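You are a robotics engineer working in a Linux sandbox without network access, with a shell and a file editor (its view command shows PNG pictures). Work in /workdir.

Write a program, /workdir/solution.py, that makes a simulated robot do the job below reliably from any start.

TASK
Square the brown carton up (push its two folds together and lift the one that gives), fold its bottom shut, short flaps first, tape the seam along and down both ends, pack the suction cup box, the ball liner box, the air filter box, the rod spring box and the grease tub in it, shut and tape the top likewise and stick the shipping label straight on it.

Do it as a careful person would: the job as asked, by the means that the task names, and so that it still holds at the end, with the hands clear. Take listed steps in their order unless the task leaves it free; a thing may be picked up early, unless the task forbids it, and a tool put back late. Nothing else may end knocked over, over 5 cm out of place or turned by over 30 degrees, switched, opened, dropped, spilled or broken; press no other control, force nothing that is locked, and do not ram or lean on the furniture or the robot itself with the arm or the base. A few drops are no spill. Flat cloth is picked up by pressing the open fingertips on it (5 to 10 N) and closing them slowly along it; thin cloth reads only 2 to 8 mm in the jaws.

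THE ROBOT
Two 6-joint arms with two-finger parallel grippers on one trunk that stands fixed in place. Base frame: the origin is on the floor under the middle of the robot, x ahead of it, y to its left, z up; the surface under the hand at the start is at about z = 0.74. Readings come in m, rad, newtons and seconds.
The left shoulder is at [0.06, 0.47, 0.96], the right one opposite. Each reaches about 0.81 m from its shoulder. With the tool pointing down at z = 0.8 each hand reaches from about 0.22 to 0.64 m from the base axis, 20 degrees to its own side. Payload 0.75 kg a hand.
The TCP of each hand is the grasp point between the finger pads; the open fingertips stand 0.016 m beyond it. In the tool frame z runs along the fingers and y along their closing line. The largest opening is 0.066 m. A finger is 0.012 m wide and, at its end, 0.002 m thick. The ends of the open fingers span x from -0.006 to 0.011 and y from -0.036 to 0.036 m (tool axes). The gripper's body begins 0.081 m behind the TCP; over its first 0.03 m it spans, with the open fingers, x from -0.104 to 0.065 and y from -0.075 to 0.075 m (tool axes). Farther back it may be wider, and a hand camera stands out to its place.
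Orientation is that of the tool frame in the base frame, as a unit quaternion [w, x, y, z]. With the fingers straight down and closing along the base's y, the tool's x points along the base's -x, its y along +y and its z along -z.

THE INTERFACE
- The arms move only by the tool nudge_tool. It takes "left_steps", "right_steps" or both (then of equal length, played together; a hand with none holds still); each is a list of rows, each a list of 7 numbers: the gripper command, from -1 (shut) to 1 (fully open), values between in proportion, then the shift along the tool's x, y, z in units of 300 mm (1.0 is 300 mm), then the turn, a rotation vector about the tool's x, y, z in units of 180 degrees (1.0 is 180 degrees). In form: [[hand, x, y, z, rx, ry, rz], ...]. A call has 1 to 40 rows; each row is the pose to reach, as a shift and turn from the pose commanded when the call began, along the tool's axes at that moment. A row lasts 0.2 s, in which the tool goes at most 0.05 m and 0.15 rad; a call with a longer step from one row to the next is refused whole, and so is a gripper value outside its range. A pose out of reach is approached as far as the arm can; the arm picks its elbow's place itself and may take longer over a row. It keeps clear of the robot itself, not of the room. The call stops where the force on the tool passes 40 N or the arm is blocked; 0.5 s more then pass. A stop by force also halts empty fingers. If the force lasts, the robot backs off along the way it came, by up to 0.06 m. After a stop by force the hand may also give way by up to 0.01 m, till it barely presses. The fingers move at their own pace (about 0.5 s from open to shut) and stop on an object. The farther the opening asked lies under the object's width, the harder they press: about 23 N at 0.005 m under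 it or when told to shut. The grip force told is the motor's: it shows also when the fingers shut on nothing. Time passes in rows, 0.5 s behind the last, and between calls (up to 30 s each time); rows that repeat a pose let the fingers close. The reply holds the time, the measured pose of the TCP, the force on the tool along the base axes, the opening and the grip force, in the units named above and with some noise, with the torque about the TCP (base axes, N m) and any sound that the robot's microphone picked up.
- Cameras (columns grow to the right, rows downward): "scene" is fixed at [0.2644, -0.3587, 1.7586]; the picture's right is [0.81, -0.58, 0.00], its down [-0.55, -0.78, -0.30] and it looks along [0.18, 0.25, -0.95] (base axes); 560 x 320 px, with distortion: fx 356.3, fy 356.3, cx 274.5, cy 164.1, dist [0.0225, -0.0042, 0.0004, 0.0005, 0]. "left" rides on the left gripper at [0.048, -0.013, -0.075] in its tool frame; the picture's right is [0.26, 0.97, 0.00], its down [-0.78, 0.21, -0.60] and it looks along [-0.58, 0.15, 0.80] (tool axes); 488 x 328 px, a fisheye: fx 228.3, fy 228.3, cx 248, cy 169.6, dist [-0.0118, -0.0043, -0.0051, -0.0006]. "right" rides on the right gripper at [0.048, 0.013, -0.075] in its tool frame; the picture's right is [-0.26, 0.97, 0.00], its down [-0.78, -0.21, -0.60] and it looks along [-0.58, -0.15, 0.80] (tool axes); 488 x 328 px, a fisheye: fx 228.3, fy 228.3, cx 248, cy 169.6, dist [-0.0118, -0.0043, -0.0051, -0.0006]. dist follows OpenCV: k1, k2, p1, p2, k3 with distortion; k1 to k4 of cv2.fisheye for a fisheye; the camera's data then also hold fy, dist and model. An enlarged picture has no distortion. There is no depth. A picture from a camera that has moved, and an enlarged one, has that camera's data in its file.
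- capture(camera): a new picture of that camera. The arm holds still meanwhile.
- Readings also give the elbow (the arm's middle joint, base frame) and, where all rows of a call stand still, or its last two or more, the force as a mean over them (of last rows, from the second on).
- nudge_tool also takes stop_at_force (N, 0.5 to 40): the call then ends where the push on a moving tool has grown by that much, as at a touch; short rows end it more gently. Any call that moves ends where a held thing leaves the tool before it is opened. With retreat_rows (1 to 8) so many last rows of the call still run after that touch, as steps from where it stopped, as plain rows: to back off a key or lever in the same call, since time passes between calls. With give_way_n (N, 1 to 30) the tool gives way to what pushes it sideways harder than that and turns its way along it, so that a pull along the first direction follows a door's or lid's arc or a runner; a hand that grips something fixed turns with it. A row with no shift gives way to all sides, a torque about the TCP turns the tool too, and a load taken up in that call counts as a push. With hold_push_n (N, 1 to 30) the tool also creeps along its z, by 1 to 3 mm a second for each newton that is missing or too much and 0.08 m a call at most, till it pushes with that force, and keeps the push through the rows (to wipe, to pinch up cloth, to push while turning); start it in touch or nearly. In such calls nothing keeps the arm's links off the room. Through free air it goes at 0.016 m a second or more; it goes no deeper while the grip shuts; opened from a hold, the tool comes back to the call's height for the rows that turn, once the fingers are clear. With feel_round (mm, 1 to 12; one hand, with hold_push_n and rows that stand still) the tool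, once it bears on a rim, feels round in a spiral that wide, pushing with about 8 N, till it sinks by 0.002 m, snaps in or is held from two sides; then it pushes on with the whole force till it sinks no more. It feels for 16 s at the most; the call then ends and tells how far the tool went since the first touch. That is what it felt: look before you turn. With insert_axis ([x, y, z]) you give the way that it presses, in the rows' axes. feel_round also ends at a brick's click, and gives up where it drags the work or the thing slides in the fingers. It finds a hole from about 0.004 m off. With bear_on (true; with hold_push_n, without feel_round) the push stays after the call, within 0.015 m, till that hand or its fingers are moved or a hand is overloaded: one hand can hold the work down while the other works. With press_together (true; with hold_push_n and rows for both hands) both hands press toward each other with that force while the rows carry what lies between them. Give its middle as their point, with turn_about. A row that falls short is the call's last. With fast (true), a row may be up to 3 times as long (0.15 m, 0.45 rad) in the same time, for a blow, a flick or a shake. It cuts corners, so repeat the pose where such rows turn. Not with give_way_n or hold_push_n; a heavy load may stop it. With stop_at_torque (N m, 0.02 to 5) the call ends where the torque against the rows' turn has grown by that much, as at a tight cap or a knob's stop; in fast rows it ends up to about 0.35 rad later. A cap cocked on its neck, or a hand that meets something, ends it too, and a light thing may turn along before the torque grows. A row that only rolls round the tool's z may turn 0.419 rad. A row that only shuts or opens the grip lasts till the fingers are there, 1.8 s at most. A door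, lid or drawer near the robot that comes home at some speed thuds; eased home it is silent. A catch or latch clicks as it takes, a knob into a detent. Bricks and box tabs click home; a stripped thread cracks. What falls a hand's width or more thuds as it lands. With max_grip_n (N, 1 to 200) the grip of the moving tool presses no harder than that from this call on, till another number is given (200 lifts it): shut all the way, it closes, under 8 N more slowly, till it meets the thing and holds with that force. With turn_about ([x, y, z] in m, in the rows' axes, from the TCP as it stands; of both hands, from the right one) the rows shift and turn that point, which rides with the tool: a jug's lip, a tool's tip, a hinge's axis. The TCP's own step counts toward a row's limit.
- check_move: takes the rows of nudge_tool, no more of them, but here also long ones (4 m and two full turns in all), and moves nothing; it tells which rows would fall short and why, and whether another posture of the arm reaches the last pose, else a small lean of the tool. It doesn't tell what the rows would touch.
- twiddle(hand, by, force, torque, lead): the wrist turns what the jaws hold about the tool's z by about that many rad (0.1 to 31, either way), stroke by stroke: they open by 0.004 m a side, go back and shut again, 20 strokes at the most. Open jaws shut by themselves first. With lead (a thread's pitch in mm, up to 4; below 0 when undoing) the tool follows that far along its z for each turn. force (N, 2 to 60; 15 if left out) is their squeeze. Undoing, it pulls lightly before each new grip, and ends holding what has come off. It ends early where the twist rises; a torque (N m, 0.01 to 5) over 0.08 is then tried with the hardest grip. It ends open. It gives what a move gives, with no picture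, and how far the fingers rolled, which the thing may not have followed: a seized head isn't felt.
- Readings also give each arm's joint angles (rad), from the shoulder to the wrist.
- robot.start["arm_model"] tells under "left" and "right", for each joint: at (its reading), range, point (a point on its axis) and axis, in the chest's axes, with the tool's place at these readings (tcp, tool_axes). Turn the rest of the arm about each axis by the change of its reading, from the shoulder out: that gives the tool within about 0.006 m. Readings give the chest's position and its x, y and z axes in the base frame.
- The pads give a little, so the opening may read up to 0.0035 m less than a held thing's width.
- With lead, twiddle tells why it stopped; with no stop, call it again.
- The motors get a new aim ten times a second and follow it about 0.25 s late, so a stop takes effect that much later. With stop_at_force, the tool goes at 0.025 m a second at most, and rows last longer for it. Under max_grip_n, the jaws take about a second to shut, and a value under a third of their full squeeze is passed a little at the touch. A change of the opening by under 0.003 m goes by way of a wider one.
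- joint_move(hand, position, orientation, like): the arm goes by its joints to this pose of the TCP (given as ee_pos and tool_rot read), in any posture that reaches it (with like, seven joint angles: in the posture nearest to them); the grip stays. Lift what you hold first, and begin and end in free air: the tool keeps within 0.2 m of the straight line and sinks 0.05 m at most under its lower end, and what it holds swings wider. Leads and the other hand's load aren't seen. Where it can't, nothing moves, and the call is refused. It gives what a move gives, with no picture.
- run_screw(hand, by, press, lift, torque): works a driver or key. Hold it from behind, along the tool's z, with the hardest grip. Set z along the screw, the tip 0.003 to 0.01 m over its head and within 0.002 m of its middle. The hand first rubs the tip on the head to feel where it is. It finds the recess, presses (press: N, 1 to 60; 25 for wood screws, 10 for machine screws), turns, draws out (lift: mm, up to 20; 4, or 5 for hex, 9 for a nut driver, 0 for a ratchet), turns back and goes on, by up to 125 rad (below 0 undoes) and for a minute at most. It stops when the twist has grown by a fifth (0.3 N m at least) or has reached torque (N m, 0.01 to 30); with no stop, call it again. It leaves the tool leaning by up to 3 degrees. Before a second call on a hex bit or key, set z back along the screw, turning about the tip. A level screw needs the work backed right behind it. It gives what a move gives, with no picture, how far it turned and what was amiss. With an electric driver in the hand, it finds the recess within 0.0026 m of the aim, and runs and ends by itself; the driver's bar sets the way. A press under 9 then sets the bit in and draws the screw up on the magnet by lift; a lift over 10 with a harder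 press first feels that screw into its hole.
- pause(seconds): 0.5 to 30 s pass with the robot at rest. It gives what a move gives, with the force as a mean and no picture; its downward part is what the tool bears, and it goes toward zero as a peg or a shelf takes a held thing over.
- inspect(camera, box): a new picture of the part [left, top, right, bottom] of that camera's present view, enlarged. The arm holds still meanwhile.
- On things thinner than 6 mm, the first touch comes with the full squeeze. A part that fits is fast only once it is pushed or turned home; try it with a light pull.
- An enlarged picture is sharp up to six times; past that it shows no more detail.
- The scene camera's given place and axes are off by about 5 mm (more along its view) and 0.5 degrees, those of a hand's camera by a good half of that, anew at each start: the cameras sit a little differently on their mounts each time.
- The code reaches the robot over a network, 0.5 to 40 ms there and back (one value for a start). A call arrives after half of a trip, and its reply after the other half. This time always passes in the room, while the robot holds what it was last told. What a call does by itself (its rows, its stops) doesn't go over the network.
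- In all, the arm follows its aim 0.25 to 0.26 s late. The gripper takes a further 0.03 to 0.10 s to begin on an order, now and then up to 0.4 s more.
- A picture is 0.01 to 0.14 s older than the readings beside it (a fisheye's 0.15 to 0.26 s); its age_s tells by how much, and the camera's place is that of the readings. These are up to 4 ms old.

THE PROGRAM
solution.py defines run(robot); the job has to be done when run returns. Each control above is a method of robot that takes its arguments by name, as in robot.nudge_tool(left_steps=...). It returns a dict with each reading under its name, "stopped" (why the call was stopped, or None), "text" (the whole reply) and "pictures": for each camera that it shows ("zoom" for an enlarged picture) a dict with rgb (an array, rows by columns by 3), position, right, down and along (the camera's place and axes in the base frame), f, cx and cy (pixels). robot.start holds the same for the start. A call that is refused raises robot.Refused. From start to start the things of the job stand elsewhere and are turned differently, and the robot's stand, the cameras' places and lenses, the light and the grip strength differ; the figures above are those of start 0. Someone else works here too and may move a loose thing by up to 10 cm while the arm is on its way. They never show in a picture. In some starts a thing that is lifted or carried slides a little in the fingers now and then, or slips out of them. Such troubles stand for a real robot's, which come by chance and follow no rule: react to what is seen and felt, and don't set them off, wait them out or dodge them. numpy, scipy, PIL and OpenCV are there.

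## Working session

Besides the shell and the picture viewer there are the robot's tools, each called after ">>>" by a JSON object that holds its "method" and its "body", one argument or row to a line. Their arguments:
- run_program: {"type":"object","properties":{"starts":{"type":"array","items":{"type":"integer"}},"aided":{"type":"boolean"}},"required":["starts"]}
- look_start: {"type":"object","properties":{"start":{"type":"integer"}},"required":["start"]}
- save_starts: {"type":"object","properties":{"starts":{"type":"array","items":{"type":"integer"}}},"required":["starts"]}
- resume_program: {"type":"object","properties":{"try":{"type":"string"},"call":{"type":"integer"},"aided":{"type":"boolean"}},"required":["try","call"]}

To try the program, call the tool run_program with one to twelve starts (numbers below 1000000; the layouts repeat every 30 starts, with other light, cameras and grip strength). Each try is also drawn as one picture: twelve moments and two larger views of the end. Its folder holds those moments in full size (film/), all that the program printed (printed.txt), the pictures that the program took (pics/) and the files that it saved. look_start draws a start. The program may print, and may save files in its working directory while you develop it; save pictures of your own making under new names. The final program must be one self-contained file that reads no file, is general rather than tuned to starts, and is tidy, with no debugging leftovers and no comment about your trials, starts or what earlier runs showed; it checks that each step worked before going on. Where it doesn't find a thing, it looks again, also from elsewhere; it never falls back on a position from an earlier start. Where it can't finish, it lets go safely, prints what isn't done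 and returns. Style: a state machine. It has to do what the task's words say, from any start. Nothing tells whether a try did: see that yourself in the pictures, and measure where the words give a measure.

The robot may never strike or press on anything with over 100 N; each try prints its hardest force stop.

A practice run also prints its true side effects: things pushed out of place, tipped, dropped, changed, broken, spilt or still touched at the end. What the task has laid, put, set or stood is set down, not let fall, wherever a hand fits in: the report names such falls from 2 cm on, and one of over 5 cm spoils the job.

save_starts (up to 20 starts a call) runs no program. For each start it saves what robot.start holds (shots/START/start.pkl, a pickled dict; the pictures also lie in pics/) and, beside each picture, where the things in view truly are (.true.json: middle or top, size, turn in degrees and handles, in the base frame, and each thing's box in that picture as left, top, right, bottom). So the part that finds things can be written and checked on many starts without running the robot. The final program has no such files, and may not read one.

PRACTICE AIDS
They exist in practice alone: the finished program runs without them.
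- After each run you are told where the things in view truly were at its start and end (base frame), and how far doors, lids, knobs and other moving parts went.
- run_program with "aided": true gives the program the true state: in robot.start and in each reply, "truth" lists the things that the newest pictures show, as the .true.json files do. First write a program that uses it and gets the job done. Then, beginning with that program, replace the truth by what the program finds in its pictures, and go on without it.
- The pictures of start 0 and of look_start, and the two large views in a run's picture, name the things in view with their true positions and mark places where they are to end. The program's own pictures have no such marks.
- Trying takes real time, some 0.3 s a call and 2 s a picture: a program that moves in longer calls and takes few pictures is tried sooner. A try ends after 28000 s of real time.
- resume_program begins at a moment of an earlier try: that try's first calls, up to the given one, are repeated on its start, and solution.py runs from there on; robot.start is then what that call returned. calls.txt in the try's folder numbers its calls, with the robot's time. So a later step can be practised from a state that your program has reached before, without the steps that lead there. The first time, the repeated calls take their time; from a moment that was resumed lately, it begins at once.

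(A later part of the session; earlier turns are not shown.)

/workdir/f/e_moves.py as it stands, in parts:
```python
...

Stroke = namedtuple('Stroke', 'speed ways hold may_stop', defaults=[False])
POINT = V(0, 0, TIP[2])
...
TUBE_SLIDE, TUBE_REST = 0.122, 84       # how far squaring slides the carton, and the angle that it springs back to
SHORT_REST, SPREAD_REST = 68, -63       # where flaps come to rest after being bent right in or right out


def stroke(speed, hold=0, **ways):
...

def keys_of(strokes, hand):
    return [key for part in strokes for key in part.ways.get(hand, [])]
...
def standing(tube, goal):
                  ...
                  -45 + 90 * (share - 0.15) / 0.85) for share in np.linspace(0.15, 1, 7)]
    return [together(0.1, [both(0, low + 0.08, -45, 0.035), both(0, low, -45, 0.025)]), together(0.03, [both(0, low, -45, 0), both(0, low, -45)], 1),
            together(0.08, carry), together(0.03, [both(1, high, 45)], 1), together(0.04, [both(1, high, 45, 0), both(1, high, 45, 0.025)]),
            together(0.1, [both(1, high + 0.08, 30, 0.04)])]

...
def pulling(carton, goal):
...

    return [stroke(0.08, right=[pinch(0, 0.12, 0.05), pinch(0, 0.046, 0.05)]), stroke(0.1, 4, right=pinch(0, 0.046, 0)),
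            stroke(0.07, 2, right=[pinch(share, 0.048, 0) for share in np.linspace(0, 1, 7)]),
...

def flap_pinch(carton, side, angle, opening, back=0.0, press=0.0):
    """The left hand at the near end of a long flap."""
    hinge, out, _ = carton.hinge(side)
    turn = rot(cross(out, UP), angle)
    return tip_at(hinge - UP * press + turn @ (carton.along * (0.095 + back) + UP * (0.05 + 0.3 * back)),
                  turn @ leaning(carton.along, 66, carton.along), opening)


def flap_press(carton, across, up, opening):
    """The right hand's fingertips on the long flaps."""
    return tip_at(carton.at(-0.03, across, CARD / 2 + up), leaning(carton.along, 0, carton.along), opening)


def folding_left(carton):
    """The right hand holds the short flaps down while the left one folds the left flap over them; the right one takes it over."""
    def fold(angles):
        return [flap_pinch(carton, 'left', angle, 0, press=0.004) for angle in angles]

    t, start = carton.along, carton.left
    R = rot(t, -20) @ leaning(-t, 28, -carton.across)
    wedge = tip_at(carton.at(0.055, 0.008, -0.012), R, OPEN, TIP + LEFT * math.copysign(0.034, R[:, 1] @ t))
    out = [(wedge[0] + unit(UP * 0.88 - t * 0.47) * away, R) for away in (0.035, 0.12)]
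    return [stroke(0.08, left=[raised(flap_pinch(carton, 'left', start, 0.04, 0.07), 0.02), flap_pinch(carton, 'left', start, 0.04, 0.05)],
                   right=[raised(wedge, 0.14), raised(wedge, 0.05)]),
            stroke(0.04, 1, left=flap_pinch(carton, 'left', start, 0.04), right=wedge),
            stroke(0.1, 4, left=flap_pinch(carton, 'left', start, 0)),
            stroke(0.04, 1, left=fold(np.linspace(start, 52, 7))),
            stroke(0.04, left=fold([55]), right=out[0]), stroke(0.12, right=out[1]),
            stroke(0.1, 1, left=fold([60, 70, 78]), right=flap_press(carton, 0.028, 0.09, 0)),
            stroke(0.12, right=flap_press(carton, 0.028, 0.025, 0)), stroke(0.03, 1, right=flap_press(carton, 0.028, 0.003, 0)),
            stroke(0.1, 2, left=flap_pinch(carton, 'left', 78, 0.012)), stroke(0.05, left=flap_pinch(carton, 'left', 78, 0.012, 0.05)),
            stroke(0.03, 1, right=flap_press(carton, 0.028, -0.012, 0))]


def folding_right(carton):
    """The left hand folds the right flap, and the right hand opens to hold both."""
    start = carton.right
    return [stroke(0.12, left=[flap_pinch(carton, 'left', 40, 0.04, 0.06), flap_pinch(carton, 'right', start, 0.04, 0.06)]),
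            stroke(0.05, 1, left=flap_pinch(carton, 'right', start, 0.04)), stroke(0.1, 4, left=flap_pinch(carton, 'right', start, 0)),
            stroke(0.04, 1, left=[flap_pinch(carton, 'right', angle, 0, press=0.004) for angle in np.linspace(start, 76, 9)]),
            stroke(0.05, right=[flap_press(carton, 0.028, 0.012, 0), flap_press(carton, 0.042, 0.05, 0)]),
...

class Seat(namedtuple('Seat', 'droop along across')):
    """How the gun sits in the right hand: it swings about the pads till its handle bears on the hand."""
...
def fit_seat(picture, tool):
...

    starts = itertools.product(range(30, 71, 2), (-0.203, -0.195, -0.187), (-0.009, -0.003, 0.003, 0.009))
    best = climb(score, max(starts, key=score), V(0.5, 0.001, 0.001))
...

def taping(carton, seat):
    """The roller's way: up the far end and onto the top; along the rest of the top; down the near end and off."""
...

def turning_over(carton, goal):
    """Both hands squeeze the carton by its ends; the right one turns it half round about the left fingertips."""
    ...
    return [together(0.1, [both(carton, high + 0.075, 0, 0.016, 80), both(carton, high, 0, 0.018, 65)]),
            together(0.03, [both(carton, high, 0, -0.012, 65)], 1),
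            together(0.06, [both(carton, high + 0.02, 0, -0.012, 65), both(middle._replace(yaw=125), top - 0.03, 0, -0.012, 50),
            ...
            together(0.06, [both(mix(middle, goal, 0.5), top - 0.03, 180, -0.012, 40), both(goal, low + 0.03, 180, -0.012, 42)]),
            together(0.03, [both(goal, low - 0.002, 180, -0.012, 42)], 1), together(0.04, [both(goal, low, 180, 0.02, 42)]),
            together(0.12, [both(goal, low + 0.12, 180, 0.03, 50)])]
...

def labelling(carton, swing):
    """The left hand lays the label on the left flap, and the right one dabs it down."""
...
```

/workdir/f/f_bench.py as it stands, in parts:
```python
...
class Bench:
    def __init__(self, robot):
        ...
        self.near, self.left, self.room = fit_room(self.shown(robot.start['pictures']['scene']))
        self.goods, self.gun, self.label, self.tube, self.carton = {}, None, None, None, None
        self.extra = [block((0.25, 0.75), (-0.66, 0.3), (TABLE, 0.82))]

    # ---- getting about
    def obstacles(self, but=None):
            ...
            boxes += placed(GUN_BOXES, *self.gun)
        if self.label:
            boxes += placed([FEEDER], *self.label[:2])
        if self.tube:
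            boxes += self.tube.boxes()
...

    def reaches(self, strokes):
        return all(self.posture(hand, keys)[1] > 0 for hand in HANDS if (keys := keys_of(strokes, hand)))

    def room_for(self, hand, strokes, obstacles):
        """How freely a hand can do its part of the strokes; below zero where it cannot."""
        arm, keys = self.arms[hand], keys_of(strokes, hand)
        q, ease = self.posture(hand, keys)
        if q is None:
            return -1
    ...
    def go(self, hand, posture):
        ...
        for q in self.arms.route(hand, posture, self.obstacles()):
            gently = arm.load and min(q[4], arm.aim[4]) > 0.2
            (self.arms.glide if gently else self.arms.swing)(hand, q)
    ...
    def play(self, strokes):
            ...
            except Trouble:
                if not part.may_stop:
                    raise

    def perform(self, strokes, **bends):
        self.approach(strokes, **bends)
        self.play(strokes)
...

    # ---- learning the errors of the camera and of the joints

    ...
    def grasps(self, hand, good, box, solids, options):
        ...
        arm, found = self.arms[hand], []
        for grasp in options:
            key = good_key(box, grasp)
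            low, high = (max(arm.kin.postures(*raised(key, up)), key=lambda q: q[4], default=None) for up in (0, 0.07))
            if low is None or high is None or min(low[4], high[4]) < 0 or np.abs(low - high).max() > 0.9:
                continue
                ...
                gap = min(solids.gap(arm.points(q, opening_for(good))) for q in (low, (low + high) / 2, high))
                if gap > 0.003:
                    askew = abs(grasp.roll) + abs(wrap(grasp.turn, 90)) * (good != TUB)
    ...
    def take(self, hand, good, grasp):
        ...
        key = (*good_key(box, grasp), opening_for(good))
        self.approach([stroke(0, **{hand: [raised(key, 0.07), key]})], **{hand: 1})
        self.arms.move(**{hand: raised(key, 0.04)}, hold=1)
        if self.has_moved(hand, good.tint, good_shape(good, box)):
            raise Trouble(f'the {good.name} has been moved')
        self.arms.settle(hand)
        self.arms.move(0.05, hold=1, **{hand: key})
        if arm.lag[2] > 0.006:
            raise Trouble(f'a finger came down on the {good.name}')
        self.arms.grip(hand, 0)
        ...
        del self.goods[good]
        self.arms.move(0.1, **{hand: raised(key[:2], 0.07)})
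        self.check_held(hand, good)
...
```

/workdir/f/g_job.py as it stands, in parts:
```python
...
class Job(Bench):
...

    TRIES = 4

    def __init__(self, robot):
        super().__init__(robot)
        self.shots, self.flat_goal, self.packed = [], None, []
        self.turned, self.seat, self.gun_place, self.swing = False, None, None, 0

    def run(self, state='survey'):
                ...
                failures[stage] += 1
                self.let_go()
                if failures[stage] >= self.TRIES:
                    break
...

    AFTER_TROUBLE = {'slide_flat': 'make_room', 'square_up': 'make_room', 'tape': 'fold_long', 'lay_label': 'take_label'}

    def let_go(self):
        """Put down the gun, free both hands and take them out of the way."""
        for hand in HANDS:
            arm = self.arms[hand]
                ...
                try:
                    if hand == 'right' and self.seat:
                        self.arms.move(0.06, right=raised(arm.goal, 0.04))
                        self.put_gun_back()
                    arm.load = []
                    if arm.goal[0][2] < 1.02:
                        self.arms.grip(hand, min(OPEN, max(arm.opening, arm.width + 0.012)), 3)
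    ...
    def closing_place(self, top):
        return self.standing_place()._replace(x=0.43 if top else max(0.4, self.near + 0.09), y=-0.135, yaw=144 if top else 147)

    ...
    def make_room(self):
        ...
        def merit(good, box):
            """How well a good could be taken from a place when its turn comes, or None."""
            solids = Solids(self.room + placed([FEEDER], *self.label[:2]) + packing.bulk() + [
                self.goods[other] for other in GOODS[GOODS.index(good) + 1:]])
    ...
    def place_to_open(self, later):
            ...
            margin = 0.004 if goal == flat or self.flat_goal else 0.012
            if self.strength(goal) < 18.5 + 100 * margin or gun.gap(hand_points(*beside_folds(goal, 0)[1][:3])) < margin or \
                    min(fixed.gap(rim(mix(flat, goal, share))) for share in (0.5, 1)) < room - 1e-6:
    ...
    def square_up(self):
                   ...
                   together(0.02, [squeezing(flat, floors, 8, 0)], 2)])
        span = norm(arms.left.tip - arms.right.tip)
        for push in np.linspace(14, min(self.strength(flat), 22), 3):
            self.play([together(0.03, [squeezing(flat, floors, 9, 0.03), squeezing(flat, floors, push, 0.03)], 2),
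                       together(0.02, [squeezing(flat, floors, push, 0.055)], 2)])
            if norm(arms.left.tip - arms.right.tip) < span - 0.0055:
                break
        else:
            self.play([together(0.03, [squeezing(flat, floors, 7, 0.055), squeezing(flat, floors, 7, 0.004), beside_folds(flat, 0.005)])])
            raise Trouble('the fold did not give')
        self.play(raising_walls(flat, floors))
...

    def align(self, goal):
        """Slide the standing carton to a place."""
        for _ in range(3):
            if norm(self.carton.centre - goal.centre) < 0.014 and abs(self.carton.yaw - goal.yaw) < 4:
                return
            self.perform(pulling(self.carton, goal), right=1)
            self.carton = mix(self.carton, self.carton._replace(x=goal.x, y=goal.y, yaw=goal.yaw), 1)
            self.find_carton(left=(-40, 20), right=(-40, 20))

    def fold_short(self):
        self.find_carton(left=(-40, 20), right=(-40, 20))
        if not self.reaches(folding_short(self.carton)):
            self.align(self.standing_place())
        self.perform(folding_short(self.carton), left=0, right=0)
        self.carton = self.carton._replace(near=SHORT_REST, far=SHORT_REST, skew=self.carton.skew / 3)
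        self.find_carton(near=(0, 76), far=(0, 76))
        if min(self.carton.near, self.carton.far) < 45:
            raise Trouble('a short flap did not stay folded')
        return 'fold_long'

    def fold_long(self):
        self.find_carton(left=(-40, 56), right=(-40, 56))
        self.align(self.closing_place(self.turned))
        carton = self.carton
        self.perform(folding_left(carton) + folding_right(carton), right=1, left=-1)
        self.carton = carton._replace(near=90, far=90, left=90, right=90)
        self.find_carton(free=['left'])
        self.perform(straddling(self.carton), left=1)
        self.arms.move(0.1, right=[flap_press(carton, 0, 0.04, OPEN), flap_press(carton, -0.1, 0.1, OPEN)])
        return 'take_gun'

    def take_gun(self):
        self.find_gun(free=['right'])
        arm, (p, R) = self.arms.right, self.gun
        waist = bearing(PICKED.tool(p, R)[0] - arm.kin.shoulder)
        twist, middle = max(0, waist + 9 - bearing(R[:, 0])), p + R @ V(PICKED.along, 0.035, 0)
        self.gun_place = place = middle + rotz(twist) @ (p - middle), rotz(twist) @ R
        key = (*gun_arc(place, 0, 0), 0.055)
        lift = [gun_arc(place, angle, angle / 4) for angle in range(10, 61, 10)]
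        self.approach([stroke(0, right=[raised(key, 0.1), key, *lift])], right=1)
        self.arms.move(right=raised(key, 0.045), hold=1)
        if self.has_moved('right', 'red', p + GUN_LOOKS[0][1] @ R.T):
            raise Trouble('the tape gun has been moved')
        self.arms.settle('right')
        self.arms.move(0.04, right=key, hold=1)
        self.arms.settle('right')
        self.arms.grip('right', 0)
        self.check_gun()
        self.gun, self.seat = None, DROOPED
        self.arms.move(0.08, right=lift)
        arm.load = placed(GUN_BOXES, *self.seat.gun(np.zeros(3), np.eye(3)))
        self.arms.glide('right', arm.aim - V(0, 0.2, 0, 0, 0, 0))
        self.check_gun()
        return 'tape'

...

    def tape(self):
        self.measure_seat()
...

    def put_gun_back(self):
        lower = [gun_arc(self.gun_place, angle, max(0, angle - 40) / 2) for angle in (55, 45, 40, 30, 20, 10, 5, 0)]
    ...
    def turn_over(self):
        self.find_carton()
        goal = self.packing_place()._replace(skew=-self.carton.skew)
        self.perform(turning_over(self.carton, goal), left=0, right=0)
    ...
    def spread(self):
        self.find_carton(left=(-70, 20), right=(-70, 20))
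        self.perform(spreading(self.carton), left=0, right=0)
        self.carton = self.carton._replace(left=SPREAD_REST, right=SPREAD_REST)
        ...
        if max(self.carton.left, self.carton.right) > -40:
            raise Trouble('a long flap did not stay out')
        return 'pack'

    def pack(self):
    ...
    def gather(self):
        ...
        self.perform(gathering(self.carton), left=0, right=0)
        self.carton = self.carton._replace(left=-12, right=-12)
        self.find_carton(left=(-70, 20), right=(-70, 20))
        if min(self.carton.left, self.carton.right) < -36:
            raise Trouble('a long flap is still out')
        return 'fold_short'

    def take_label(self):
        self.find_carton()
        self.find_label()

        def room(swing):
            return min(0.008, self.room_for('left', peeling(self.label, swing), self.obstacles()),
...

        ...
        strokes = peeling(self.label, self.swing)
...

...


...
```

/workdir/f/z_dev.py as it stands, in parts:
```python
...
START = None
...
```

View /workdir/tmp/a.png

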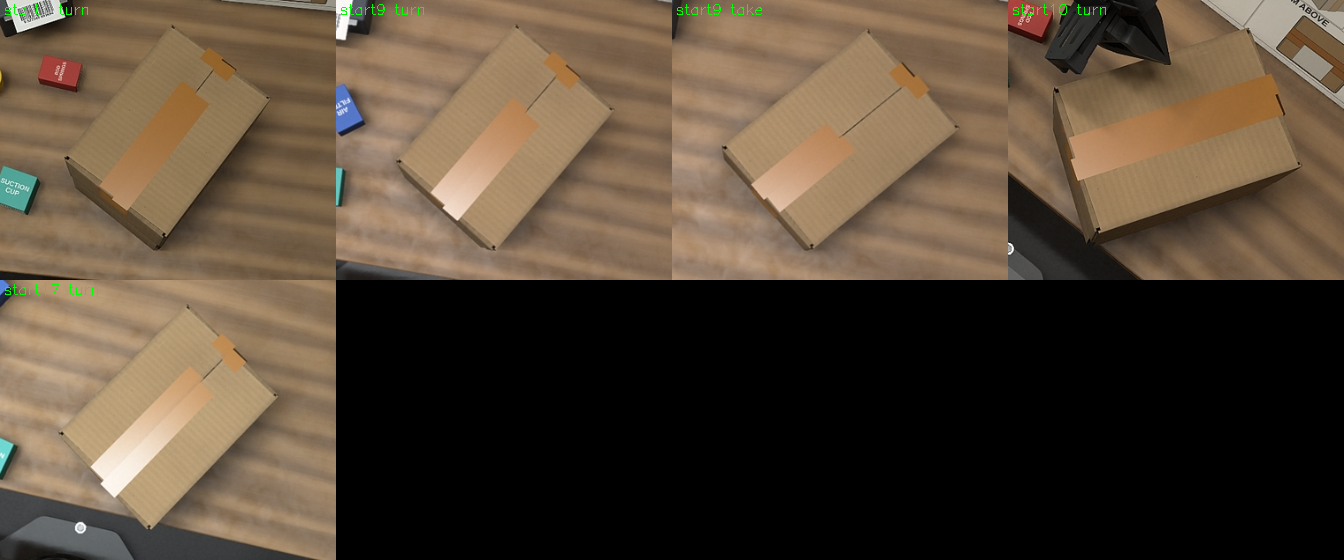

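```bash
cd /workdir; cp -r f f_070; cat > tmp/p1.py <<'E'
from sub import sub
# ---- arms
sub('b_','''    def settle(self, *hands):''','''    def limit_grip(self, hand, force):
        arm = self[hand]
        self.call([hand], 'nudge_tool', max_grip_n=force, **{hand + '_steps': arm.rows([(arm.told, arm.opening, arm.aim)] * 3)})

    def settle(self, *hands):''')
sub('b_','''                if step < 0.5 or not trouble.__cause__:
                    raise
                return self.swing(hand, posture, step / 2)
            arm.told''','''                if not trouble.__cause__ or (n == count and step < 0.5):
                    raise
                if n == count:
                    self.swing(hand, posture, step / 2)
            else:
                arm.told''')
sub('b_','''in shorter steps where the robot declines.''','''by other steps where the robot declines one.''')
sub('b_','''return arm.kin.slack(q) > 0 and solids''','''return arm.kin.slack(q) > 0 and q[1] > min(-0.85, posture[1], arm.aim[1]) - 0.01 and solids''')
# ---- things
sub('c_','''FEEDER = block((-0.034, 0.088), (-0.06, 0.06), (TABLE - LABEL_Z, 0))    # in the label's frame''','''FEEDER = block((-0.04, 0.088), (-0.062, 0.062), (TABLE - LABEL_Z, 0))     # in the label's frame''')
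# ---- vision
sub('d_','''            self.free *= cv2.erode(ramp(self.rgb.max(2) - 8), np.ones((7, 7)))
''','''            fingers = self.tint('dark') * ramp((0.25 - np.hypot(self.colour[..., 1], self.colour[..., 2])) / 0.1)
            self.free *= 1 - cv2.dilate(cv2.erode(fingers, np.ones((5, 5))), np.ones((11, 11)))
''')
sub('d_','''def fit_label(picture):
    """The label on its feeder as a flat box whose x points away from the free end, or None."""
    def box(x):
        return Box(V(x[0], x[1], LABEL_Z), rotz(x[2]), LABEL_HALF)''','''def fit_label(picture, z=LABEL_Z):
    """The label at a height, as a flat box whose x points away from the robot, or None."""
    def box(x):
        return Box(V(x[0], x[1], z), rotz(x[2]), LABEL_HALF)''')
sub('d_',"picture.blobs('white', LABEL_Z)","picture.blobs('white', z)")
sub('d_','''def box_lines(boxes''','''def gun_shift(picture, p, R):
    """How far the lying gun is off a pose, by its red parts."""
    def score(shift):
        return gun_match(picture, p + V(*shift, 0), R, GUN_LOOKS[::2])

    return V(*climb(score, max(grid(0.048, 0.008), key=score), V(0.001, 0.001)), 0)


def box_lines(boxes''')
sub('d_',"starts = itertools" if 0 else "def fit_flat(picture","def fit_flat(picture")
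sub('e_',"itertools.product(range(30, 71, 2), (-0.203, -0.195, -0.187), (-0.009, -0.003, 0.003, 0.009))","itertools.product(range(12, 67, 2), (-0.203, -0.195, -0.187, -0.179), (-0.009, -0.003, 0.003))")
# ---- moves
sub('e_',"Stroke = namedtuple('Stroke', 'speed ways hold may_stop', defaults=[False])","Stroke = namedtuple('Stroke', 'speed ways hold may_stop check', defaults=[False, None])")
sub('e_','''SHORT_REST, SPREAD_REST = 68, -63       # where flaps come to rest after being bent right in or right out
''','''SHORT_REST, SPREAD_REST = 68, -63       # where flaps come to rest after being bent right in or right out
SHUT_REST, GATHERED_REST = 53, -16      # where long flaps do after being shut, or being pushed back from outside
''')
sub('e_','''def keys_of(strokes''','''def on_flap(part, hand):
    """The same stroke, after which a hand has to have a flap between its fingers."""
    return part._replace(check=(lambda arms: arms[hand].width > 0.001, 'the fingers have missed the flap'))


def on_ends(part):
    """The same stroke, after which the carton has to be between the hands."""
    return part._replace(check=(lambda arms: norm(arms.left.tip - arms.right.tip) > 0.227, 'the carton is not between the hands'))


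def on_top(part, hand, carton):
    """The same stroke, after which a hand has to rest on the shut flaps."""
    return part._replace(check=(lambda arms: -0.008 < arms[hand].tip[2] - carton.crease < 0.016, 'the flaps do not lie shut'))


def keys_of(strokes''')
sub('e_','''together(0.03, [both(0, low, -45, 0), both(0, low, -45)], 1),
            together(0.08, carry), together(0.03, [both(1, high, 45)], 1), together(0.04, [both(1, high, 45, 0), both(1, high, 45, 0.025)]),
            together(0.1,''','''
            on_ends(together(0.03, [both(0, low, -45, 0), both(0, low, -45)], 1)),
            together(0.08, carry), on_ends(together(0.03, [both(1, high, 45)], 1)),
            together(0.04, [both(1, high, 45, 0), both(1, high, 45, 0.025)]), together(0.1,''')
sub('e_',"stroke(0.1, 4, right=pinch(0, 0.046, 0)),","on_flap(stroke(0.1, 4, right=pinch(0, 0.046, 0)), 'right'),")
s=open('/workdir/f/e_moves.py').read()
a=s.index('def flap_pinch('); b=s.index('class Seat(')
s=s[:a]+'''def flap_pinch(carton, side, angle, opening, back=0.0, press=0.0):
    """The left hand at the near end of a long flap."""
    hinge, out, _ = carton.hinge(side)
    turn = rot(cross(out, UP), angle)
    return tip_at(hinge - UP * press + turn @ (carton.along * (0.089 + back) + UP * (0.05 + 0.3 * back)),
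                  turn @ leaning(carton.along, 66, carton.along), opening)


def flap_press(carton, across, up, opening):
    """The right hand's fingertips on the long flaps."""
    return tip_at(carton.at(-0.03, across, CARD / 2 + up), leaning(carton.along, 0, carton.along), opening)


def folding_left(carton):
    """The right hand holds the short flaps down and the left one pinches the left flap; it folds it; the right hand takes it over."""
    def pinch(angle, opening=0.0, back=0.0, press=0.0):
        return flap_pinch(carton, 'left', angle, opening, back, press)

    t, start = carton.along, carton.left
    R = rot(t, -20) @ leaning(-t, 28, -carton.across)
    wedge = tip_at(carton.at(0.055, 0.008, -0.012), R, OPEN, TIP + LEFT * math.copysign(0.034, R[:, 1] @ t))
    out = [(wedge[0] + unit(UP * 0.88 - t * 0.47) * away, R) for away in (0.035, 0.12)]
    return ([stroke(0.08, left=[raised(pinch(start, 0.052, 0.076), 0.02), pinch(start, 0.052, 0.056)],
                    right=[raised(wedge, 0.14), raised(wedge, 0.05)]),
             stroke(0.04, 1, left=pinch(start, 0.052), right=wedge), on_flap(stroke(0.1, 4, left=pinch(start)), 'left')],
            [stroke(0.04, 1, left=[pinch(angle, press=0.004) for angle in np.linspace(start, 52, 7)])],
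            [stroke(0.04, left=pinch(55, press=0.004), right=out[0]), stroke(0.12, right=out[1]),
             stroke(0.1, 1, left=[pinch(angle, press=0.004) for angle in (60, 70, 78)], right=flap_press(carton, 0.028, 0.09, 0)),
             stroke(0.12, right=flap_press(carton, 0.028, 0.025, 0)), stroke(0.03, 1, right=flap_press(carton, 0.028, 0.003, 0)),
             stroke(0.1, 2, left=pinch(78, 0.012)), stroke(0.05, left=pinch(78, 0.012, 0.056)),
             on_top(stroke(0.03, 1, right=flap_press(carton, 0.028, -0.012, 0)), 'right', carton),
             stroke(0.12, left=pinch(40, 0.04, 0.07))])


def folding_right(carton, held):
    """The left hand pinches the right flap; it folds it; the right hand leaves the left flap, where it was held, to take both."""
    def pinch(angle, opening=0.0, back=0.0, press=0.0):
        return flap_pinch(carton, 'right', angle, opening, back, press)

    start, landing = carton.right, ((0.02, 0.048), (0.016, 0.03), (0.004, 0.015), (0, 0.003))
    return ([stroke(0.1, left=pinch(start, 0.052, 0.066)), stroke(0.05, 1, left=pinch(start, 0.052)),
             on_flap(stroke(0.1, 4, left=pinch(start)), 'left')],
            [stroke(0.04, 1, left=[pinch(angle, press=0.004) for angle in np.linspace(start, 76, 9)])],
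            [stroke(0.05, right=[raised(held, 0.024), flap_press(carton, 0.042, 0.05, 0)]),
             stroke(0.1, 2, right=flap_press(carton, 0.042, 0.05, OPEN)),
             stroke(0.04, 1, right=[flap_press(carton, across, up, OPEN) for across, up in landing]),
             stroke(0.1, 2, left=pinch(78, 0.012)), stroke(0.05, left=pinch(78, 0.012, 0.056)),
             on_top(stroke(0.03, 1, right=flap_press(carton, 0, -0.018, OPEN)), 'right', carton),
             stroke(0.12, left=raised(pinch(60, 0.012, 0.096), 0.05))])


def pressing(carton, across, depth, opening):
    """The right hand comes down on flaps that stand half shut."""
    return [stroke(0.1, 1, right=[flap_press(carton, across, up, opening) for up in (0.1, 0.06)]),
            on_top(stroke(0.035, 1, right=flap_press(carton, across, -depth, opening)), 'right', carton)]


def straddling(carton):
    """The left hand presses both long flaps down at the near end."""
    key = tip_at(carton.at(0.07, 0, CARD / 2), leaning(carton.along, 35, carton.along), OPEN)
    return [stroke(0.1, 1, left=[(key[0] + carton.along * 0.04 + UP * 0.07, *key[1:]), raised(key, 0.018)]),
            on_top(stroke(0.03, 1, left=raised(key, -0.022)), 'left', carton)]


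def carrying(keys, carton, goal):
    """Both hands, at these keys on the carton, slide it to a goal."""
    def moved(share):
        place = mix(carton, goal, share)
        turn = rotz(place.yaw - carton.yaw)
        return [(place.centre + turn @ (p - carton.centre), turn @ R) for p, R in keys]

    return [together(0.025, [moved(0.5), moved(1)], 2)]


def steadying(carton, lean):
    """The left hand presses on the left flap, out of the gun's way."""
    toward = carton.across * cosd(40) + carton.along * sind(40)
    key = tip_at(carton.at(0, 0.05, CARD / 2), leaning(toward, lean, toward), 0)
    return [stroke(0.1, left=[raised(key, 0.08), raised(key, 0.02)]), stroke(0.03, 1, left=raised(key, -0.025))]


'''+s[b:]
a=s.index('def taping('); b=s.index('def turning_over(')
s=s[:a]+'''def taping(carton, seat, tilt, extra=0):
    """The roller's way: up the far end; onto the top; along the rest of it; down the near end and off.

    tilt is the gun's lean at the far end, and extra is how much harder than usual it presses.
    """
    def roller(speed, *places):
        return stroke(speed, 1, right=[(*seat.tool(*gun_upright(carton.at(along, 0, CARD / 2 + up), t, lean)), 0,
                                        (push + extra) * way if push else 0 * way) for along, up, lean, push, way in places])

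    t, wall, top = carton.along, OUTSIDE + ROLLER_RADIUS, ROLLER_RADIUS - 0.008
    steep, low = (82, -0.058) if carton.crease == Carton.ON_FLAPS else (72, -0.054)
    return ([roller(0.1, (-0.153, 0.05, 14, 0, t), (-0.153, 0.015, 14, 0, t), (-0.15, -0.056, tilt, 0, t)),
             roller(0.03, (0.002 - wall, -0.056, tilt, 0, t), (0.01 - wall, -0.056, tilt, 8, t)),
             roller(0.012, (0.01 - wall, -0.03, tilt + 1, 8, t), (0.01 - wall, -0.005, tilt + 6, 8, t))],
            [roller(0.012, (0.008 - wall, 0.002, tilt + 8, 5, unit(t - UP)), (0.004 - OUTSIDE, top, 14, 5, -UP)),
             roller(0.02, (-0.04, top, 16, 6, -UP))],
            [roller(0.025, (0.04, top, 28, 5, -UP), (OUTSIDE - 0.005, top, 46, 2, -UP))],
            [roller(0.04, (OUTSIDE + 0.01, top, 50, 0, t), (OUTSIDE + 0.04, 0.004, 66, 0, t), (OUTSIDE + 0.038, -0.005, steep, 0, t)),
             roller(0.03, (wall - 0.018, -0.005, steep, 2, -t)), roller(0.012, (wall - 0.018, low, steep, 2, -t)),
             roller(0.05, (wall + 0.008, low, steep, 0, t), (OUTSIDE + 0.035, 0, 70, 0, t), (OUTSIDE + 0.04, 0.06, 55, 0, t)),
             roller(0.1, (0, 0.12, 25, 0, t))])


'''+s[b:]
open('/workdir/f/e_moves.py','w').write(s)
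sub('e_',"together(0.03, [both(carton, high, 0, -0.012, 65)], 1),","on_ends(together(0.03, [both(carton, high, 0, -0.012, 65)], 1)),")
sub('e_',"together(0.03, [both(goal, low - 0.002, 180, -0.012, 42)], 1), together","on_ends(together(0.03, [both(goal, low - 0.002, 180, -0.012, 42)], 1)), together")
s=open('/workdir/f/e_moves.py').read()
a=s.index('def labelling(')
s=s[:a]+'''def dabbing(point, along):
    """The right hand presses on a point of the label and leaves it again."""
    key = tip_at(point, leaning(-along, 12, along), 0.04)
    return [stroke(0.08, right=[raised(key, 0.05), raised(key, 0.012)]), stroke(0.03, 2, right=raised(key, -0.011)),
            stroke(0.06, right=raised(key, 0.05))]


def labelling(carton, swing):
    """The left hand lays the label on the left flap; it lets go while the right one holds the label down."""
    def hold(along, up, opening=0):
        return label_key(carton.at(along - 0.009, LABEL_HALF[1], up), -carton.along, swing, opening)

    far, middle = (dabbing(carton.at(along, LABEL_HALF[1]), carton.along) for along in (-0.042, -0.008))
    return ([stroke(0.08, left=[hold(0.024, 0.12), hold(0.024, 0.075)]),
             stroke(0.03, 1, left=[hold(0.026, 0.058), hold(0.037, 0.035), hold(0.043, 0.013)])],
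            [*far, *middle[:2], stroke(0.1, 2, left=hold(0.043, 0.015, 0.008)), stroke(0.03, left=hold(0.08, 0.026, 0.008)),
             stroke(0.1, left=hold(0.14, 0.14, 0.008)), middle[2]])
'''
open('/workdir/f/e_moves.py','w').write(s)
# ---- bench
sub('f_','''self.label, self.tube, self.carton = {}, None, None, None, None
''','''self.label, self.tube, self.carton = {}, None, None, None, None
        self.doubted, self.spoilt = None, set()
''')
sub('f_','''        if self.label:
            boxes += placed([FEEDER], *self.label[:2])
''','''        if self.label:
            boxes += placed([FEEDER], *self.label[:2]) + [self.label._replace(half=LABEL_HALF + 0.004)] * (but != 'label')
''')
sub('f_','''    def reaches(self, strokes):
        return all(self.posture(hand, keys)[1] > 0 for hand in HANDS if (keys := keys_of(strokes, hand)))

    def room_for(self, hand, strokes, obstacles):''','''    def reaches(self, strokes, bend=0, ease=0.0):
        return all(self.posture(hand, keys, bend)[1] > ease for hand in HANDS if (keys := keys_of(strokes, hand)))

    def room_for(self, hand, strokes, obstacles, bend):''')
sub('f_','''        q, ease = self.posture(hand, keys)
        if q is None:''','''        q, ease = self.posture(hand, keys, bend)
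        if q is None:''')
sub('f_',"gently = arm.load and min(q[4], arm.aim[4]) > 0.2","gently = arm.load and q[4] * arm.aim[4] > 0 and min(abs(q[4]), abs(arm.aim[4])) > 0.15")
sub('f_','''                if not part.may_stop:
                    raise
''','''                if not part.may_stop:
                    raise
            if part.check and not part.check[0](self.arms):
                raise Trouble(part.check[1])
''')
s=open('/workdir/f/f_bench.py').read()
a=s.index('    def has_moved('); b=s.index('    # ---- learning the errors')
s=s[:a]+'''    def view_from(self, hand):
        data = self.arms.robot.capture(camera=hand)['pictures'][hand]
        (p0, R0), (p1, R1) = self.arms[hand].read_pose, self.arms[hand].pose
        return Picture(data, R1 @ R0.T, p1 + R1 @ R0.T @ (data['position'] - p0) - data['position'])

    def correction(self, name, place, shift):
        """What to add to a thing's place, when a hand's camera shows it shifted by so much (None: not at all).

        A big shift means that it has been moved, unless the scene camera has found it in the same place twice.
        """
        confirmed = self.doubted is not None and norm(self.doubted - place) < 0.008
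        self.doubted = None
        if shift is not None and norm(shift) < 0.021:
            return shift / 2
        if not confirmed:
            self.doubted = place
            raise Trouble(f'the {name} has been moved')
        return np.zeros(3)

'''+s[b:]
open('/workdir/f/f_bench.py','w').write(s)
sub('f_','''        for grasp in options:
            key = good_key''','''        for grasp in options:
            if (hand, good, grasp) in self.spoilt and box is self.goods.get(good):
                continue
            key = good_key''')
sub('f_',"if gap > 0.003:","if gap > 0.004:")
sub('f_','''        if self.has_moved(hand, good.tint, good_shape(good, box)):
            raise Trouble(f'the {good.name} has been moved')
        self.arms.settle(hand)
        self.arms.move(0.05, hold=1, **{hand: key})
        if arm.lag[2] > 0.006:
''','''        seen = fit_good(self.view_from(hand), good)
        box = box._replace(centre=box.centre + self.correction(good.name, box.centre, seen and seen.centre - box.centre))
        key = good_key(box, grasp)
        self.arms.settle(hand)
        self.arms.move(0.05, hold=1, **{hand: [raised(key, 0.036), key]})
        if arm.lag[2] > 0.006:
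            self.spoilt.add((hand, good, grasp))
''')
sub('f_',"raised(key[:2], 0.07)","raised(key, 0.07)")
# ---- job
sub('g_',"self.turned, self.seat, self.gun_place, self.swing = False, None, None, 0","self.turned, self.seat, self.gun_place, self.label_grip = False, None, None, None\n        self.push_wanted = 18.5")
sub('g_',"self.let_go()\n","self.let_go(['right'] if state in self.LEFT_HOLDS_ON and failures[stage] < self.TRIES else HANDS)\n")
sub('g_','''    AFTER_TROUBLE = {'slide_flat': 'make_room', 'square_up': 'make_room', 'tape': 'fold_long', 'lay_label': 'take_label'}

    def let_go(self):
        """Put down the gun, free both hands and take them out of the way."""
        for hand in HANDS:''','''    def let_go(self, hands):
        """Put down the gun, free the hands and take them out of the way."""
        for hand in hands:''')
sub('g_','''    TRIES = 4
''','''    TRIES = 4
    AFTER_TROUBLE = {'slide_flat': 'make_room', 'square_up': 'make_room', 'fold_right': 'fold_left', 'hold_flaps': 'fold_left',
                     'tape': 'fold_left'}
    LEFT_HOLDS_ON = 'take_gun', 'lay_label'
''')
sub('g_',"return self.standing_place()._replace(x=0.43 if top else max(0.4, self.near + 0.09), y=-0.135, yaw=144 if top else 147)",
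"""if top:
            return self.packing_place()._replace(x=0.425, y=-0.14, yaw=144)
        return self.standing_place()._replace(x=max(0.385, self.near + 0.08), y=-0.15, yaw=145)""")
sub('g_',"solids = Solids(self.room + placed([FEEDER], *self.label[:2]) + packing.bulk() + [","solids = Solids(self.room + placed([FEEDER], *self.label[:2]) + [self.label] + packing.bulk() + [")
sub('g_',"self.strength(goal) < 18.5 + 100 * margin","self.strength(goal) < self.push_wanted + 100 * margin")
sub('g_','''        span = norm(arms.left.tip - arms.right.tip)
        for push in np.linspace(14, min(self.strength(flat), 22), 3):
            self.play([together(0.03, [squeezing(flat, floors, 9, 0.03), squeezing(flat, floors, push, 0.03)], 2),
                       together(0.02, [squeezing(flat, floors, push, 0.055)], 2)])
            if norm(arms.left.tip - arms.right.tip) < span - 0.0055:
                break
        else:
            self.play([together(0.03, [squeezing(flat, floors, 7, 0.055), squeezing(flat, floors, 7, 0.004), beside_folds(flat, 0.005)])])
            raise''','''        strength = min(self.strength(flat), 30)
        for push in np.linspace(15, strength, math.ceil((strength - 15) / 4) + 1):
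            self.play([together(0.03, [squeezing(flat, floors, 9, 0.03), squeezing(flat, floors, push, 0.03)], 2)])
            span = norm(arms.left.tip - arms.right.tip)
            self.play([together(0.025, [squeezing(flat, floors, push, 0.065)], 2)])
            if norm(arms.left.tip - arms.right.tip) < span - 0.004:
                break
        else:
            self.play([together(0.03, [squeezing(flat, floors, 7, 0.065), squeezing(flat, floors, 7, 0.004), beside_folds(flat, 0.005)])])
            self.push_wanted = min(strength + 3, 25)
            raise''')
s=open('/workdir/f/g_job.py').read()
a=s.index('    def align('); b=s.index('    def take_gun(')
s=s[:a]+'''    def align(self, goal):
        """Slide the standing carton to a place."""
        for allowed in (0.008, 0.014, 0.022):
            if norm(self.carton.centre - goal.centre) < allowed and abs(self.carton.yaw - goal.yaw) < 300 * allowed:
                return
            carton, self.carton = self.carton, self.carton._replace(x=goal.x, y=goal.y, yaw=goal.yaw)
            strokes, goal, self.carton = pulling(carton, self.carton), self.carton, carton
            self.approach(strokes, right=1)
            self.play(strokes[:2])
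            self.carton = goal
            self.play(strokes[2:])
            self.find_carton()

    def fold_short(self):
        self.find_carton()
        if not self.reaches(folding_short(self.carton)):
            self.align(self.standing_place())
        self.perform(folding_short(self.carton), left=0, right=0)
        self.carton = self.carton._replace(near=SHORT_REST, far=SHORT_REST, skew=self.carton.skew / 3)
        self.find_carton(near=(0, 76), far=(0, 76))
        if min(self.carton.near, self.carton.far) < 45:
            raise Trouble('a short flap did not stay folded')
        return 'fold_left'

    def fold(self, side, stages):
        """Play the stages of folding a long flap, and keep track of where it would spring back to."""
        for strokes, rest in zip(stages, (-90, 8, 35)):
            self.carton = self.carton._replace(**{side: max(getattr(self.carton, side), rest)})
            self.play(strokes)
        self.carton = self.carton._replace(near=90, far=90, **{side: 90})

    def fold_left(self):
        """The right hand ends up on the left flap; flaps that have been shut before only need pressing down."""
        shut = [side for side in ('left', 'right') if getattr(self.carton, side) >= SHUT_REST]
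        self.carton = self.carton._replace(**dict.fromkeys(shut, SHUT_REST))
        self.find_carton()
        if 'right' in shut:
            self.perform(pressing(self.carton, 0, 0.018, OPEN), right=1)
            self.carton = self.carton._replace(left=90, right=90)
            return 'hold_flaps'
        self.align(self.closing_place(self.turned))
        if shut:
            self.perform(pressing(self.carton, 0.032, 0.012, 0), right=1)
            self.carton = self.carton._replace(left=90)
        else:
            stages = folding_left(self.carton)
            self.approach(sum(stages, []) + folding_right(self.carton, None if 0 else self.arms.right.goal)[0], right=1, left=-1)
            self.fold('left', stages)
        return 'fold_right'

    def fold_right(self):
        self.find_carton(free=[])
        stages = folding_right(self.carton, self.arms.right.goal)
        self.approach(sum(stages, []), left=-1)
        self.fold('right', stages)
        return 'hold_flaps'

    def hold_flaps(self):
        """The left hand takes the flaps over; both hands first slide the carton back if it has strayed too far for the gun."""
        self.find_carton(free=['left'])
        carton, goal = self.carton, self.closing_place(self.turned)
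        self.perform(straddling(carton), left=1)
        if not self.taping_way(carton, DROOPED._replace(droop=54)):
            self.carton = carton._replace(x=goal.x, y=goal.y, yaw=goal.yaw)
            self.play(carrying([self.arms[hand].goal for hand in HANDS], carton, self.carton))
        self.arms.move(0.1, right=[raised(self.arms.right.goal, 0.058), flap_press(self.carton, -0.1, 0.1, OPEN)])
        return 'take_gun'

    def taping_way(self, carton, seat):
        """The least leans with which the gun gets up the far end and the left hand steadies the carton, or None."""
        tilt = next((tilt for tilt in (0, 4, 8, 12) if self.reaches(sum(taping(carton, seat, tilt), []), 1, -0.1)), None)
        lean = next((lean for lean in (55, 64, 72) if self.reaches(steadying(carton, lean), 1, -0.1)), None)
        return None if None in (tilt, lean) else (tilt, lean)

'''.replace('None if 0 else ','').replace('''            carton, self.carton = self.carton, self.carton._replace(x=goal.x, y=goal.y, yaw=goal.yaw)
            strokes, goal, self.carton = pulling(carton, self.carton), self.carton, carton
''','''            goal = self.carton._replace(x=goal.x, y=goal.y, yaw=goal.yaw)
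            strokes = pulling(self.carton, goal)
''')+s[b:]
a=s.index('    def tape('); b=s.index('    def put_gun_back(')
s=s[:a]+'''    def roll(self, strokes):
        """Play strokes of the gun; how often the tape was heard to come off the roll."""
        self.arms.heard.clear()
        self.play(strokes)
        return self.arms.heard.count('rip')

    def tape(self):
        """Roll the tape on, and go over it again harder while too little was heard to run on an end or on the top."""
        self.measure_seat()
        laid = np.zeros(3)
        for extra in (0, 3):
            self.find_carton(free=[])
            carton, way = self.carton, self.taping_way(self.carton, self.seat)
            if not way:
                raise Trouble('the seam is out of reach')
            far, corner, top, near = taping(carton, self.seat, way[0], extra)
            self.approach(far + corner + top + near, right=1)
            self.arms.settle('right')
            laid[:2] += self.roll(far), self.roll(corner)
            if not extra:
                p, R = self.arms.left.goal
                self.arms.move(0.08, left=[(p + UP * 0.05, R), (p + UP * 0.08 + carton.along * 0.05 + carton.across * 0.12, R)])
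                self.perform(steadying(carton, way[1]), left=1)
            laid[1:] += self.roll(top), self.roll(near)
            self.check_gun()
            if (laid >= (3, 10, 3)).all():
                break
        self.arms.move(0.08, left=raised(self.arms.left.goal, 0.1))
        self.put_gun_back()
        if (laid < (1, 7, 1)).any():
            raise Trouble('the tape did not run off the roll')
        return 'take_label' if self.turned else 'turn_over'

'''+s[b:]
a=s.index('    def take_label('); b=s.index('def run(robot)')
s=s[:a]+'''    def take_label(self):
        self.find_carton()
        self.find_label()

        def room(grip):
            swing, peel_bend, lay_bend = grip
            return min(0.008, self.room_for('left', peeling(self.label, swing), self.obstacles(but='label'), peel_bend),
                       self.room_for('left', sum(labelling(self.carton, swing), []), self.room, lay_bend)) - 0.006 * (peel_bend != lay_bend)

        self.label_grip = swing, bend, _ = max(itertools.product((0, 10, -10, 20, -20, 30, -30, 40), (-1, 1), (-1, 1)), key=room)
        strokes = peeling(self.label, swing)
        self.approach(strokes, left=bend)
        self.play(strokes[:1])
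        self.arms.settle('left')
        self.play(strokes[1:])
        if fit_label(self.look(corners(self.label), 0.03, free=['right'])):
            raise Trouble('the label is still on its feeder')
        p, R = self.arms.left.goal
        self.arms.left.load = [Box(TIP + (self.label.axes[:, 0] * 0.04 - UP * 0.035) @ R, R.T @ self.label.axes, V(0.045, 0.038, 0.035))]
        return 'lay_label'

    def lay_label(self):
        swing, _, bend = self.label_grip
        laying, leaving = labelling(self.carton, swing)
        self.approach(laying + leaving, left=bend)
        self.play(laying[:1])
        self.arms.settle('left')
        self.play(laying[1:])
        self.arms.left.load = []
        self.perform(leaving, right=1)
        return 'press_label'

    def press_label(self):
        self.find_carton()
        carton = self.carton
        top = Box(carton.at(), rotz(carton.yaw), V(HALF_LENGTH, HALF_WIDTH, 0))
        label = self.seek('label', lambda picture, _: fit_label(picture, carton.crease + CARD), [top])
        if abs(wrap(bearing(label.axes[:, 0]) - carton.yaw, 180)) > 10 or norm((label.centre - top.centre) * FLAT) > 0.08:
            raise Trouble('the label does not lie straight on the carton')
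        middle = label.centre * FLAT + UP * carton.crease
        self.perform([part for along in (0.024, 0.046, 0, -0.042) for part in dabbing(middle + carton.along * along, carton.along)], right=1)
        for hand in HANDS:
            self.go(hand, self.parks(hand)[0])
        return 'done'


'''+s[b:]
open('/workdir/f/g_job.py','w').write(s)
sub('g_','''        if self.has_moved('right', 'red', p + GUN_LOOKS[0][1] @ R.T):
            raise Trouble('the tape gun has been moved')
        self.arms.settle('right')
        self.arms.move(0.04, right=key, hold=1)
''','''        shift = self.correction('tape gun', p, gun_shift(self.view_from('right'), p, R))
        self.gun_place = place[0] + shift, place[1]
        key, *lift = [(point + shift, axes) for point, axes, *_ in (key, *lift)]
        self.arms.settle('right')
        self.arms.move(0.04, right=[raised(key, 0.042), key], hold=1)
''')
sub('g_','''        self.gun, self.seat = None, DROOPED
        self.arms.move(0.08, right=lift)
        arm.load = placed(GUN_BOXES, *self.seat.gun(np.zeros(3), np.eye(3)))
        self.arms.glide('right', arm.aim - V(0, 0.2, 0, 0, 0, 0))
        self.check_gun()
''','''        self.arms.limit_grip('right', 23)
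        self.arms.move(0.08, right=lift)
        self.seat = DROOPED
        arm.load = placed(GUN_BOXES, *self.seat.gun(np.zeros(3), np.eye(3)))
        self.arms.glide('right', arm.aim - V(0, 0.2, 0, 0, 0, 0))
        self.arms.limit_grip('right', 200)
        self.check_gun()
        self.gun = None
''')
sub('g_',"if hand == 'right' and self.seat:","if hand == 'right' and self.seat and arm.width > 0.015:")
sub('g_',"                    arm.load = []\n","                    arm.load, self.seat = [], None if hand == 'right' else self.seat\n")
sub('g_',"self.find_carton(left=(-70, 20), right=(-70, 20))\n        self.perform(spreading","self.find_carton()\n        self.perform(spreading")
sub('g_','''            raise Trouble('a long flap did not stay out')
''','''            raise Trouble('a long flap did not stay out')
        self.carton = self.carton._replace(left=SPREAD_REST, right=SPREAD_REST)
''')
sub('g_','''        self.carton = self.carton._replace(left=-12, right=-12)
        self.find_carton(left=(-70, 20), right=(-70, 20))
        if min(self.carton.left, self.carton.right) < -36:
            raise Trouble('a long flap is still out')
''','''        self.carton = self.carton._replace(left=GATHERED_REST, right=GATHERED_REST)
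        self.find_carton(left=(-70, 0), right=(-70, 0))
        if min(self.carton.left, self.carton.right) < -40:
            raise Trouble('a long flap is still out')
        self.carton = self.carton._replace(left=GATHERED_REST, right=GATHERED_REST)
''')
sub('z_',"fold_long take_gun","fold_left fold_right hold_flaps take_gun")
sub('z_',"take_label lay_label'","take_label lay_label press_label'")
sub('z_','''    def has_moved(s, *a):
        m = super().has_moved(*a); print(f'  {s.arms.robot.n} has_moved', m); return m''','''    def correction(s, name, place, shift):
        print(f'  {s.arms.robot.n} HAND', name, shift is not None and mm(shift[:2])); return super().correction(name, place, shift)
    def roll(s, strokes):
        n = super().roll(strokes); print('  ROLL', ''.join(w[0] for w in s.arms.heard)); return n
    def taping_way(s, *a):
        w = super().taping_way(*a); print('  WAY', w); return w''')
sub('z_',"    def swing(s, hand, posture, step=1.5):","""    def call(s, hands, control, **k):
        try: super().call(hands, control, **k)
        except Trouble as t: print('  STOP', str(t)[:110]); raise
    def swing(s, hand, posture, step=1.5):""")
E
cd tmp; python3 p1.py; cat ../dev/x2.py ../dev/b.sh; sed -n 1,200p fake.py | cut -c1-190
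```

```text
Dev.TRIES = 2
LIMIT = 2100
#!/bin/bash
# build the development solution.py from f/ plus the given files
cd /workdir; cat f/[a-y]_*.py f/z_dev.py "$@" > solution.py; python3 -m py_compile solution.py && echo built
"""kinematic dry run with a perfect robot and perfect eyes: python3 tmp/fake.py START.."""
import sys,os
os.environ['OMP_NUM_THREADS']=os.environ['OPENBLAS_NUM_THREADS']='1'
from lib import *
import traceback
cv2.setNumThreads(1)
LAY=pickle.load(open('/workdir/tmp/LAY.pkl','rb'))
VERB=os.environ.get('V')
class Fake:
    class Refused(Exception): pass
    def __init__(s,n):
        s.start=pickle.load(open(f'/workdir/shots/{n}/start.pkl','rb')); s.r=dict(s.start,stopped=None,text='heard: rip, rip'); s.a={h:Arm(h,s.start) for h in HANDS}; s.t=0; s.worst={}
    def set(s,h,p,R,like=None):
        a=s.a[h]; a.told=(p,R); q=a.kin.nearest(p,R,a.angles if like is None else like)
        if q is None: s.note('unreach',h,-0.001); return
        q=q+SAG*a.kin.torques(q,s.job.arms[h].push); a.angles=q; p,R=a.kin.pose(q); p=p.copy(); p[2]+=max(0,0.74-(p+R@TIP)[2])
        s.r=dict(s.r); s.r[h+'_ee_pos']=p.tolist(); s.r[h+'_tool_rot']=np.roll(Rotation.from_matrix(R).as_quat(),1).tolist(); s.r[h+'_joint angles']=np.insert(q,2,0).tolist()
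    def note(s,what,h,g):
        k=(s.job.state+('T' if s.job.turned else ''),what,h[0]); s.worst[k]=min(s.worst.get(k,1),g)
    def watch(s,h):
        J=s.job; arm=J.arms[h]; q=s.a[h].angles; P=arm.points(q,max(arm.opening,0.05) if J.state in("pack","make_room") else None); o=OTHER[h]
        for nm,B in (('room',[b for b in J.room if b is not J.room[1]]),('arm',J.arms[o].boxes(s.a[o].angles)),('goods',list(J.goods.values())),('gun',placed(GUN_BOXES,*J.gun) if J.gun and J
            if B and (g:=Solids(B).gap(P))<0.004 and not(nm=='goods' and J.state in('pack','make_room') and g>-0.008): s.note(nm,h,g)
        if arm.load and P[:,2].min()<TABLE+0.002 and J.state=='tape' and arm.goal[0][1]>-0.35: s.note('table',h,P[:,2].min()-TABLE)
        if abs(q[4])<0.12: s.note('singular',h,abs(q[4])/100)
    def joint_move(s,hand,position,orientation,like):
        s.set(hand,np.array(position),Rotation.from_quat(np.roll(orientation,-1)).as_matrix(),np.delete(like,2)); s.t+=2; return s.r
    def nudge_tool(s,**k):
        told={h:s.a[h].told for h in HANDS}; n=max(len(v) for v in k.values()); s.t+=0.2*n+0.5
        for h,rows in k.items():
            d=np.diff(np.vstack([np.zeros(7),rows]),axis=0)
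            if np.linalg.norm(d[:,1:4],axis=1).max()*0.3>0.05 or np.linalg.norm(d[:,4:],axis=1).max()*np.pi>0.15: s.note("longrow",h,0); print("LONG",s.job.state,h,len(rows),(np.linalg.norm(
        for i in range(n):
            for h in HANDS:
                if h+'_steps' in k:
                    r=np.array(k[h+'_steps'][i]); p0,R0=told[h]; s.set(h,p0+R0@r[1:4]*0.3,R0@rmat(r[4:]*np.pi)); s.r[h+'_grip_width']=(r[0]+1)/2*OPEN
                    if i%3==2 or i==n-1: s.watch(h)
        return s.r
    def inspect(s,**k): s.t+=0.5; return {'pictures':{'zoom':s.start['pictures']['scene']}}
class Dry(Job):
    TRIES=1
    def shown(s,*a,**k): return s.view
    def seek(s,name,fit,boxes,free=HANDS,allowed=0.03):
        s.look(outline_of(boxes),0.03,free,allowed)
        if name=='flat carton': return s.tube or Tube(*s.L['flat'])
        if name=='opened carton': return s.tube
        if name=='carton': return s.carton
        if name=='tape gun': return s.gun or s.L['gun']
        if name=='label': x,y,w=s.L['label']; return Box(V(x,y,LABEL_Z),rotz(w),LABEL_HALF)
        g=[g for g in GOODS if g.name==name][0]; return s.goods.get(g) or good_box(g,*s.L['goods'][name])
    def learn(s,*a): return 0
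    def has_moved(s,*a): return False
    def check_held(s,*a): pass
    def check_gun(s): pass
    def let_go(s): pass
    def square_up(s):
        try: return super().square_up()
        except Trouble as e:
            if "give" not in str(e): raise
            s.play(raising_walls(s.tube)); s.tube=opened(s.tube); return "stand_up"
    def shift(s,good,hand,grasp,goal):
        s.log.append(f'{good.tint}:{hand[0]}{grasp.lean}/{grasp.roll}'); super().shift(good,hand,grasp,goal)
    def slide_flat(s):
        if s.flat_goal!=s.tube: s.log.append(f'slide{np.round((s.flat_goal.middle-s.tube.middle)[:2]*100).astype(int)}{s.flat_goal.yaw-s.tube.yaw:.0f}')
        return super().slide_flat()
STATES=['survey','show_fingers','touch_table','make_room','slide_flat','square_up','stand_up','fold_short','fold_long','take_gun','tape','turn_over','spread','pack','gather','take_label','la
def timed(name,f):
    def g(s):
        s.state=name; t=time.time()
        try: return f(s)
        finally: s.cpu[name]=s.cpu.get(name,0)+time.time()-t
    return g
for nm in STATES:
    if hasattr(Dry,nm): setattr(Dry,nm,timed(nm,getattr(Dry,nm)))
import lib
lib.fit_good=lambda *a:None
lib.fit_seat=lambda *a:DROOPED
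def dry(n,state='survey'):
    L=LAY[n]; room=[Box(*b) for b in (LAY[4] if n in (12,14) else L)['room']]; left={7:0.28}.get(n,L['left'])
    if n==7: room[:4]=[Box(*b) for b in LAY[6]['room'][:4]]
    lib.fit_room=lambda p:(L['near'],left,room)
    F=Fake(n); J=Dry(F); J.L=L; J.log=[]; J.cpu={}; F.job=J; J.state='x'
    print(f'--- {n}',end=' ',flush=True)
    try: J.run(state)
    except Exception: traceback.print_exc()
    print('   t',round(F.t),' '.join(J.log),'| cpu',{k:round(v) for k,v in J.cpu.items() if v>3}, round(sum(J.cpu.values())))
    if F.worst: print('   ',' '.join(f"{'.'.join(k)}={v*1000:.0f}" for k,v in F.worst.items()),flush=True)
    return J
if __name__=='__main__':
    for n in sys.argv[1:]: dry(int(n))
```

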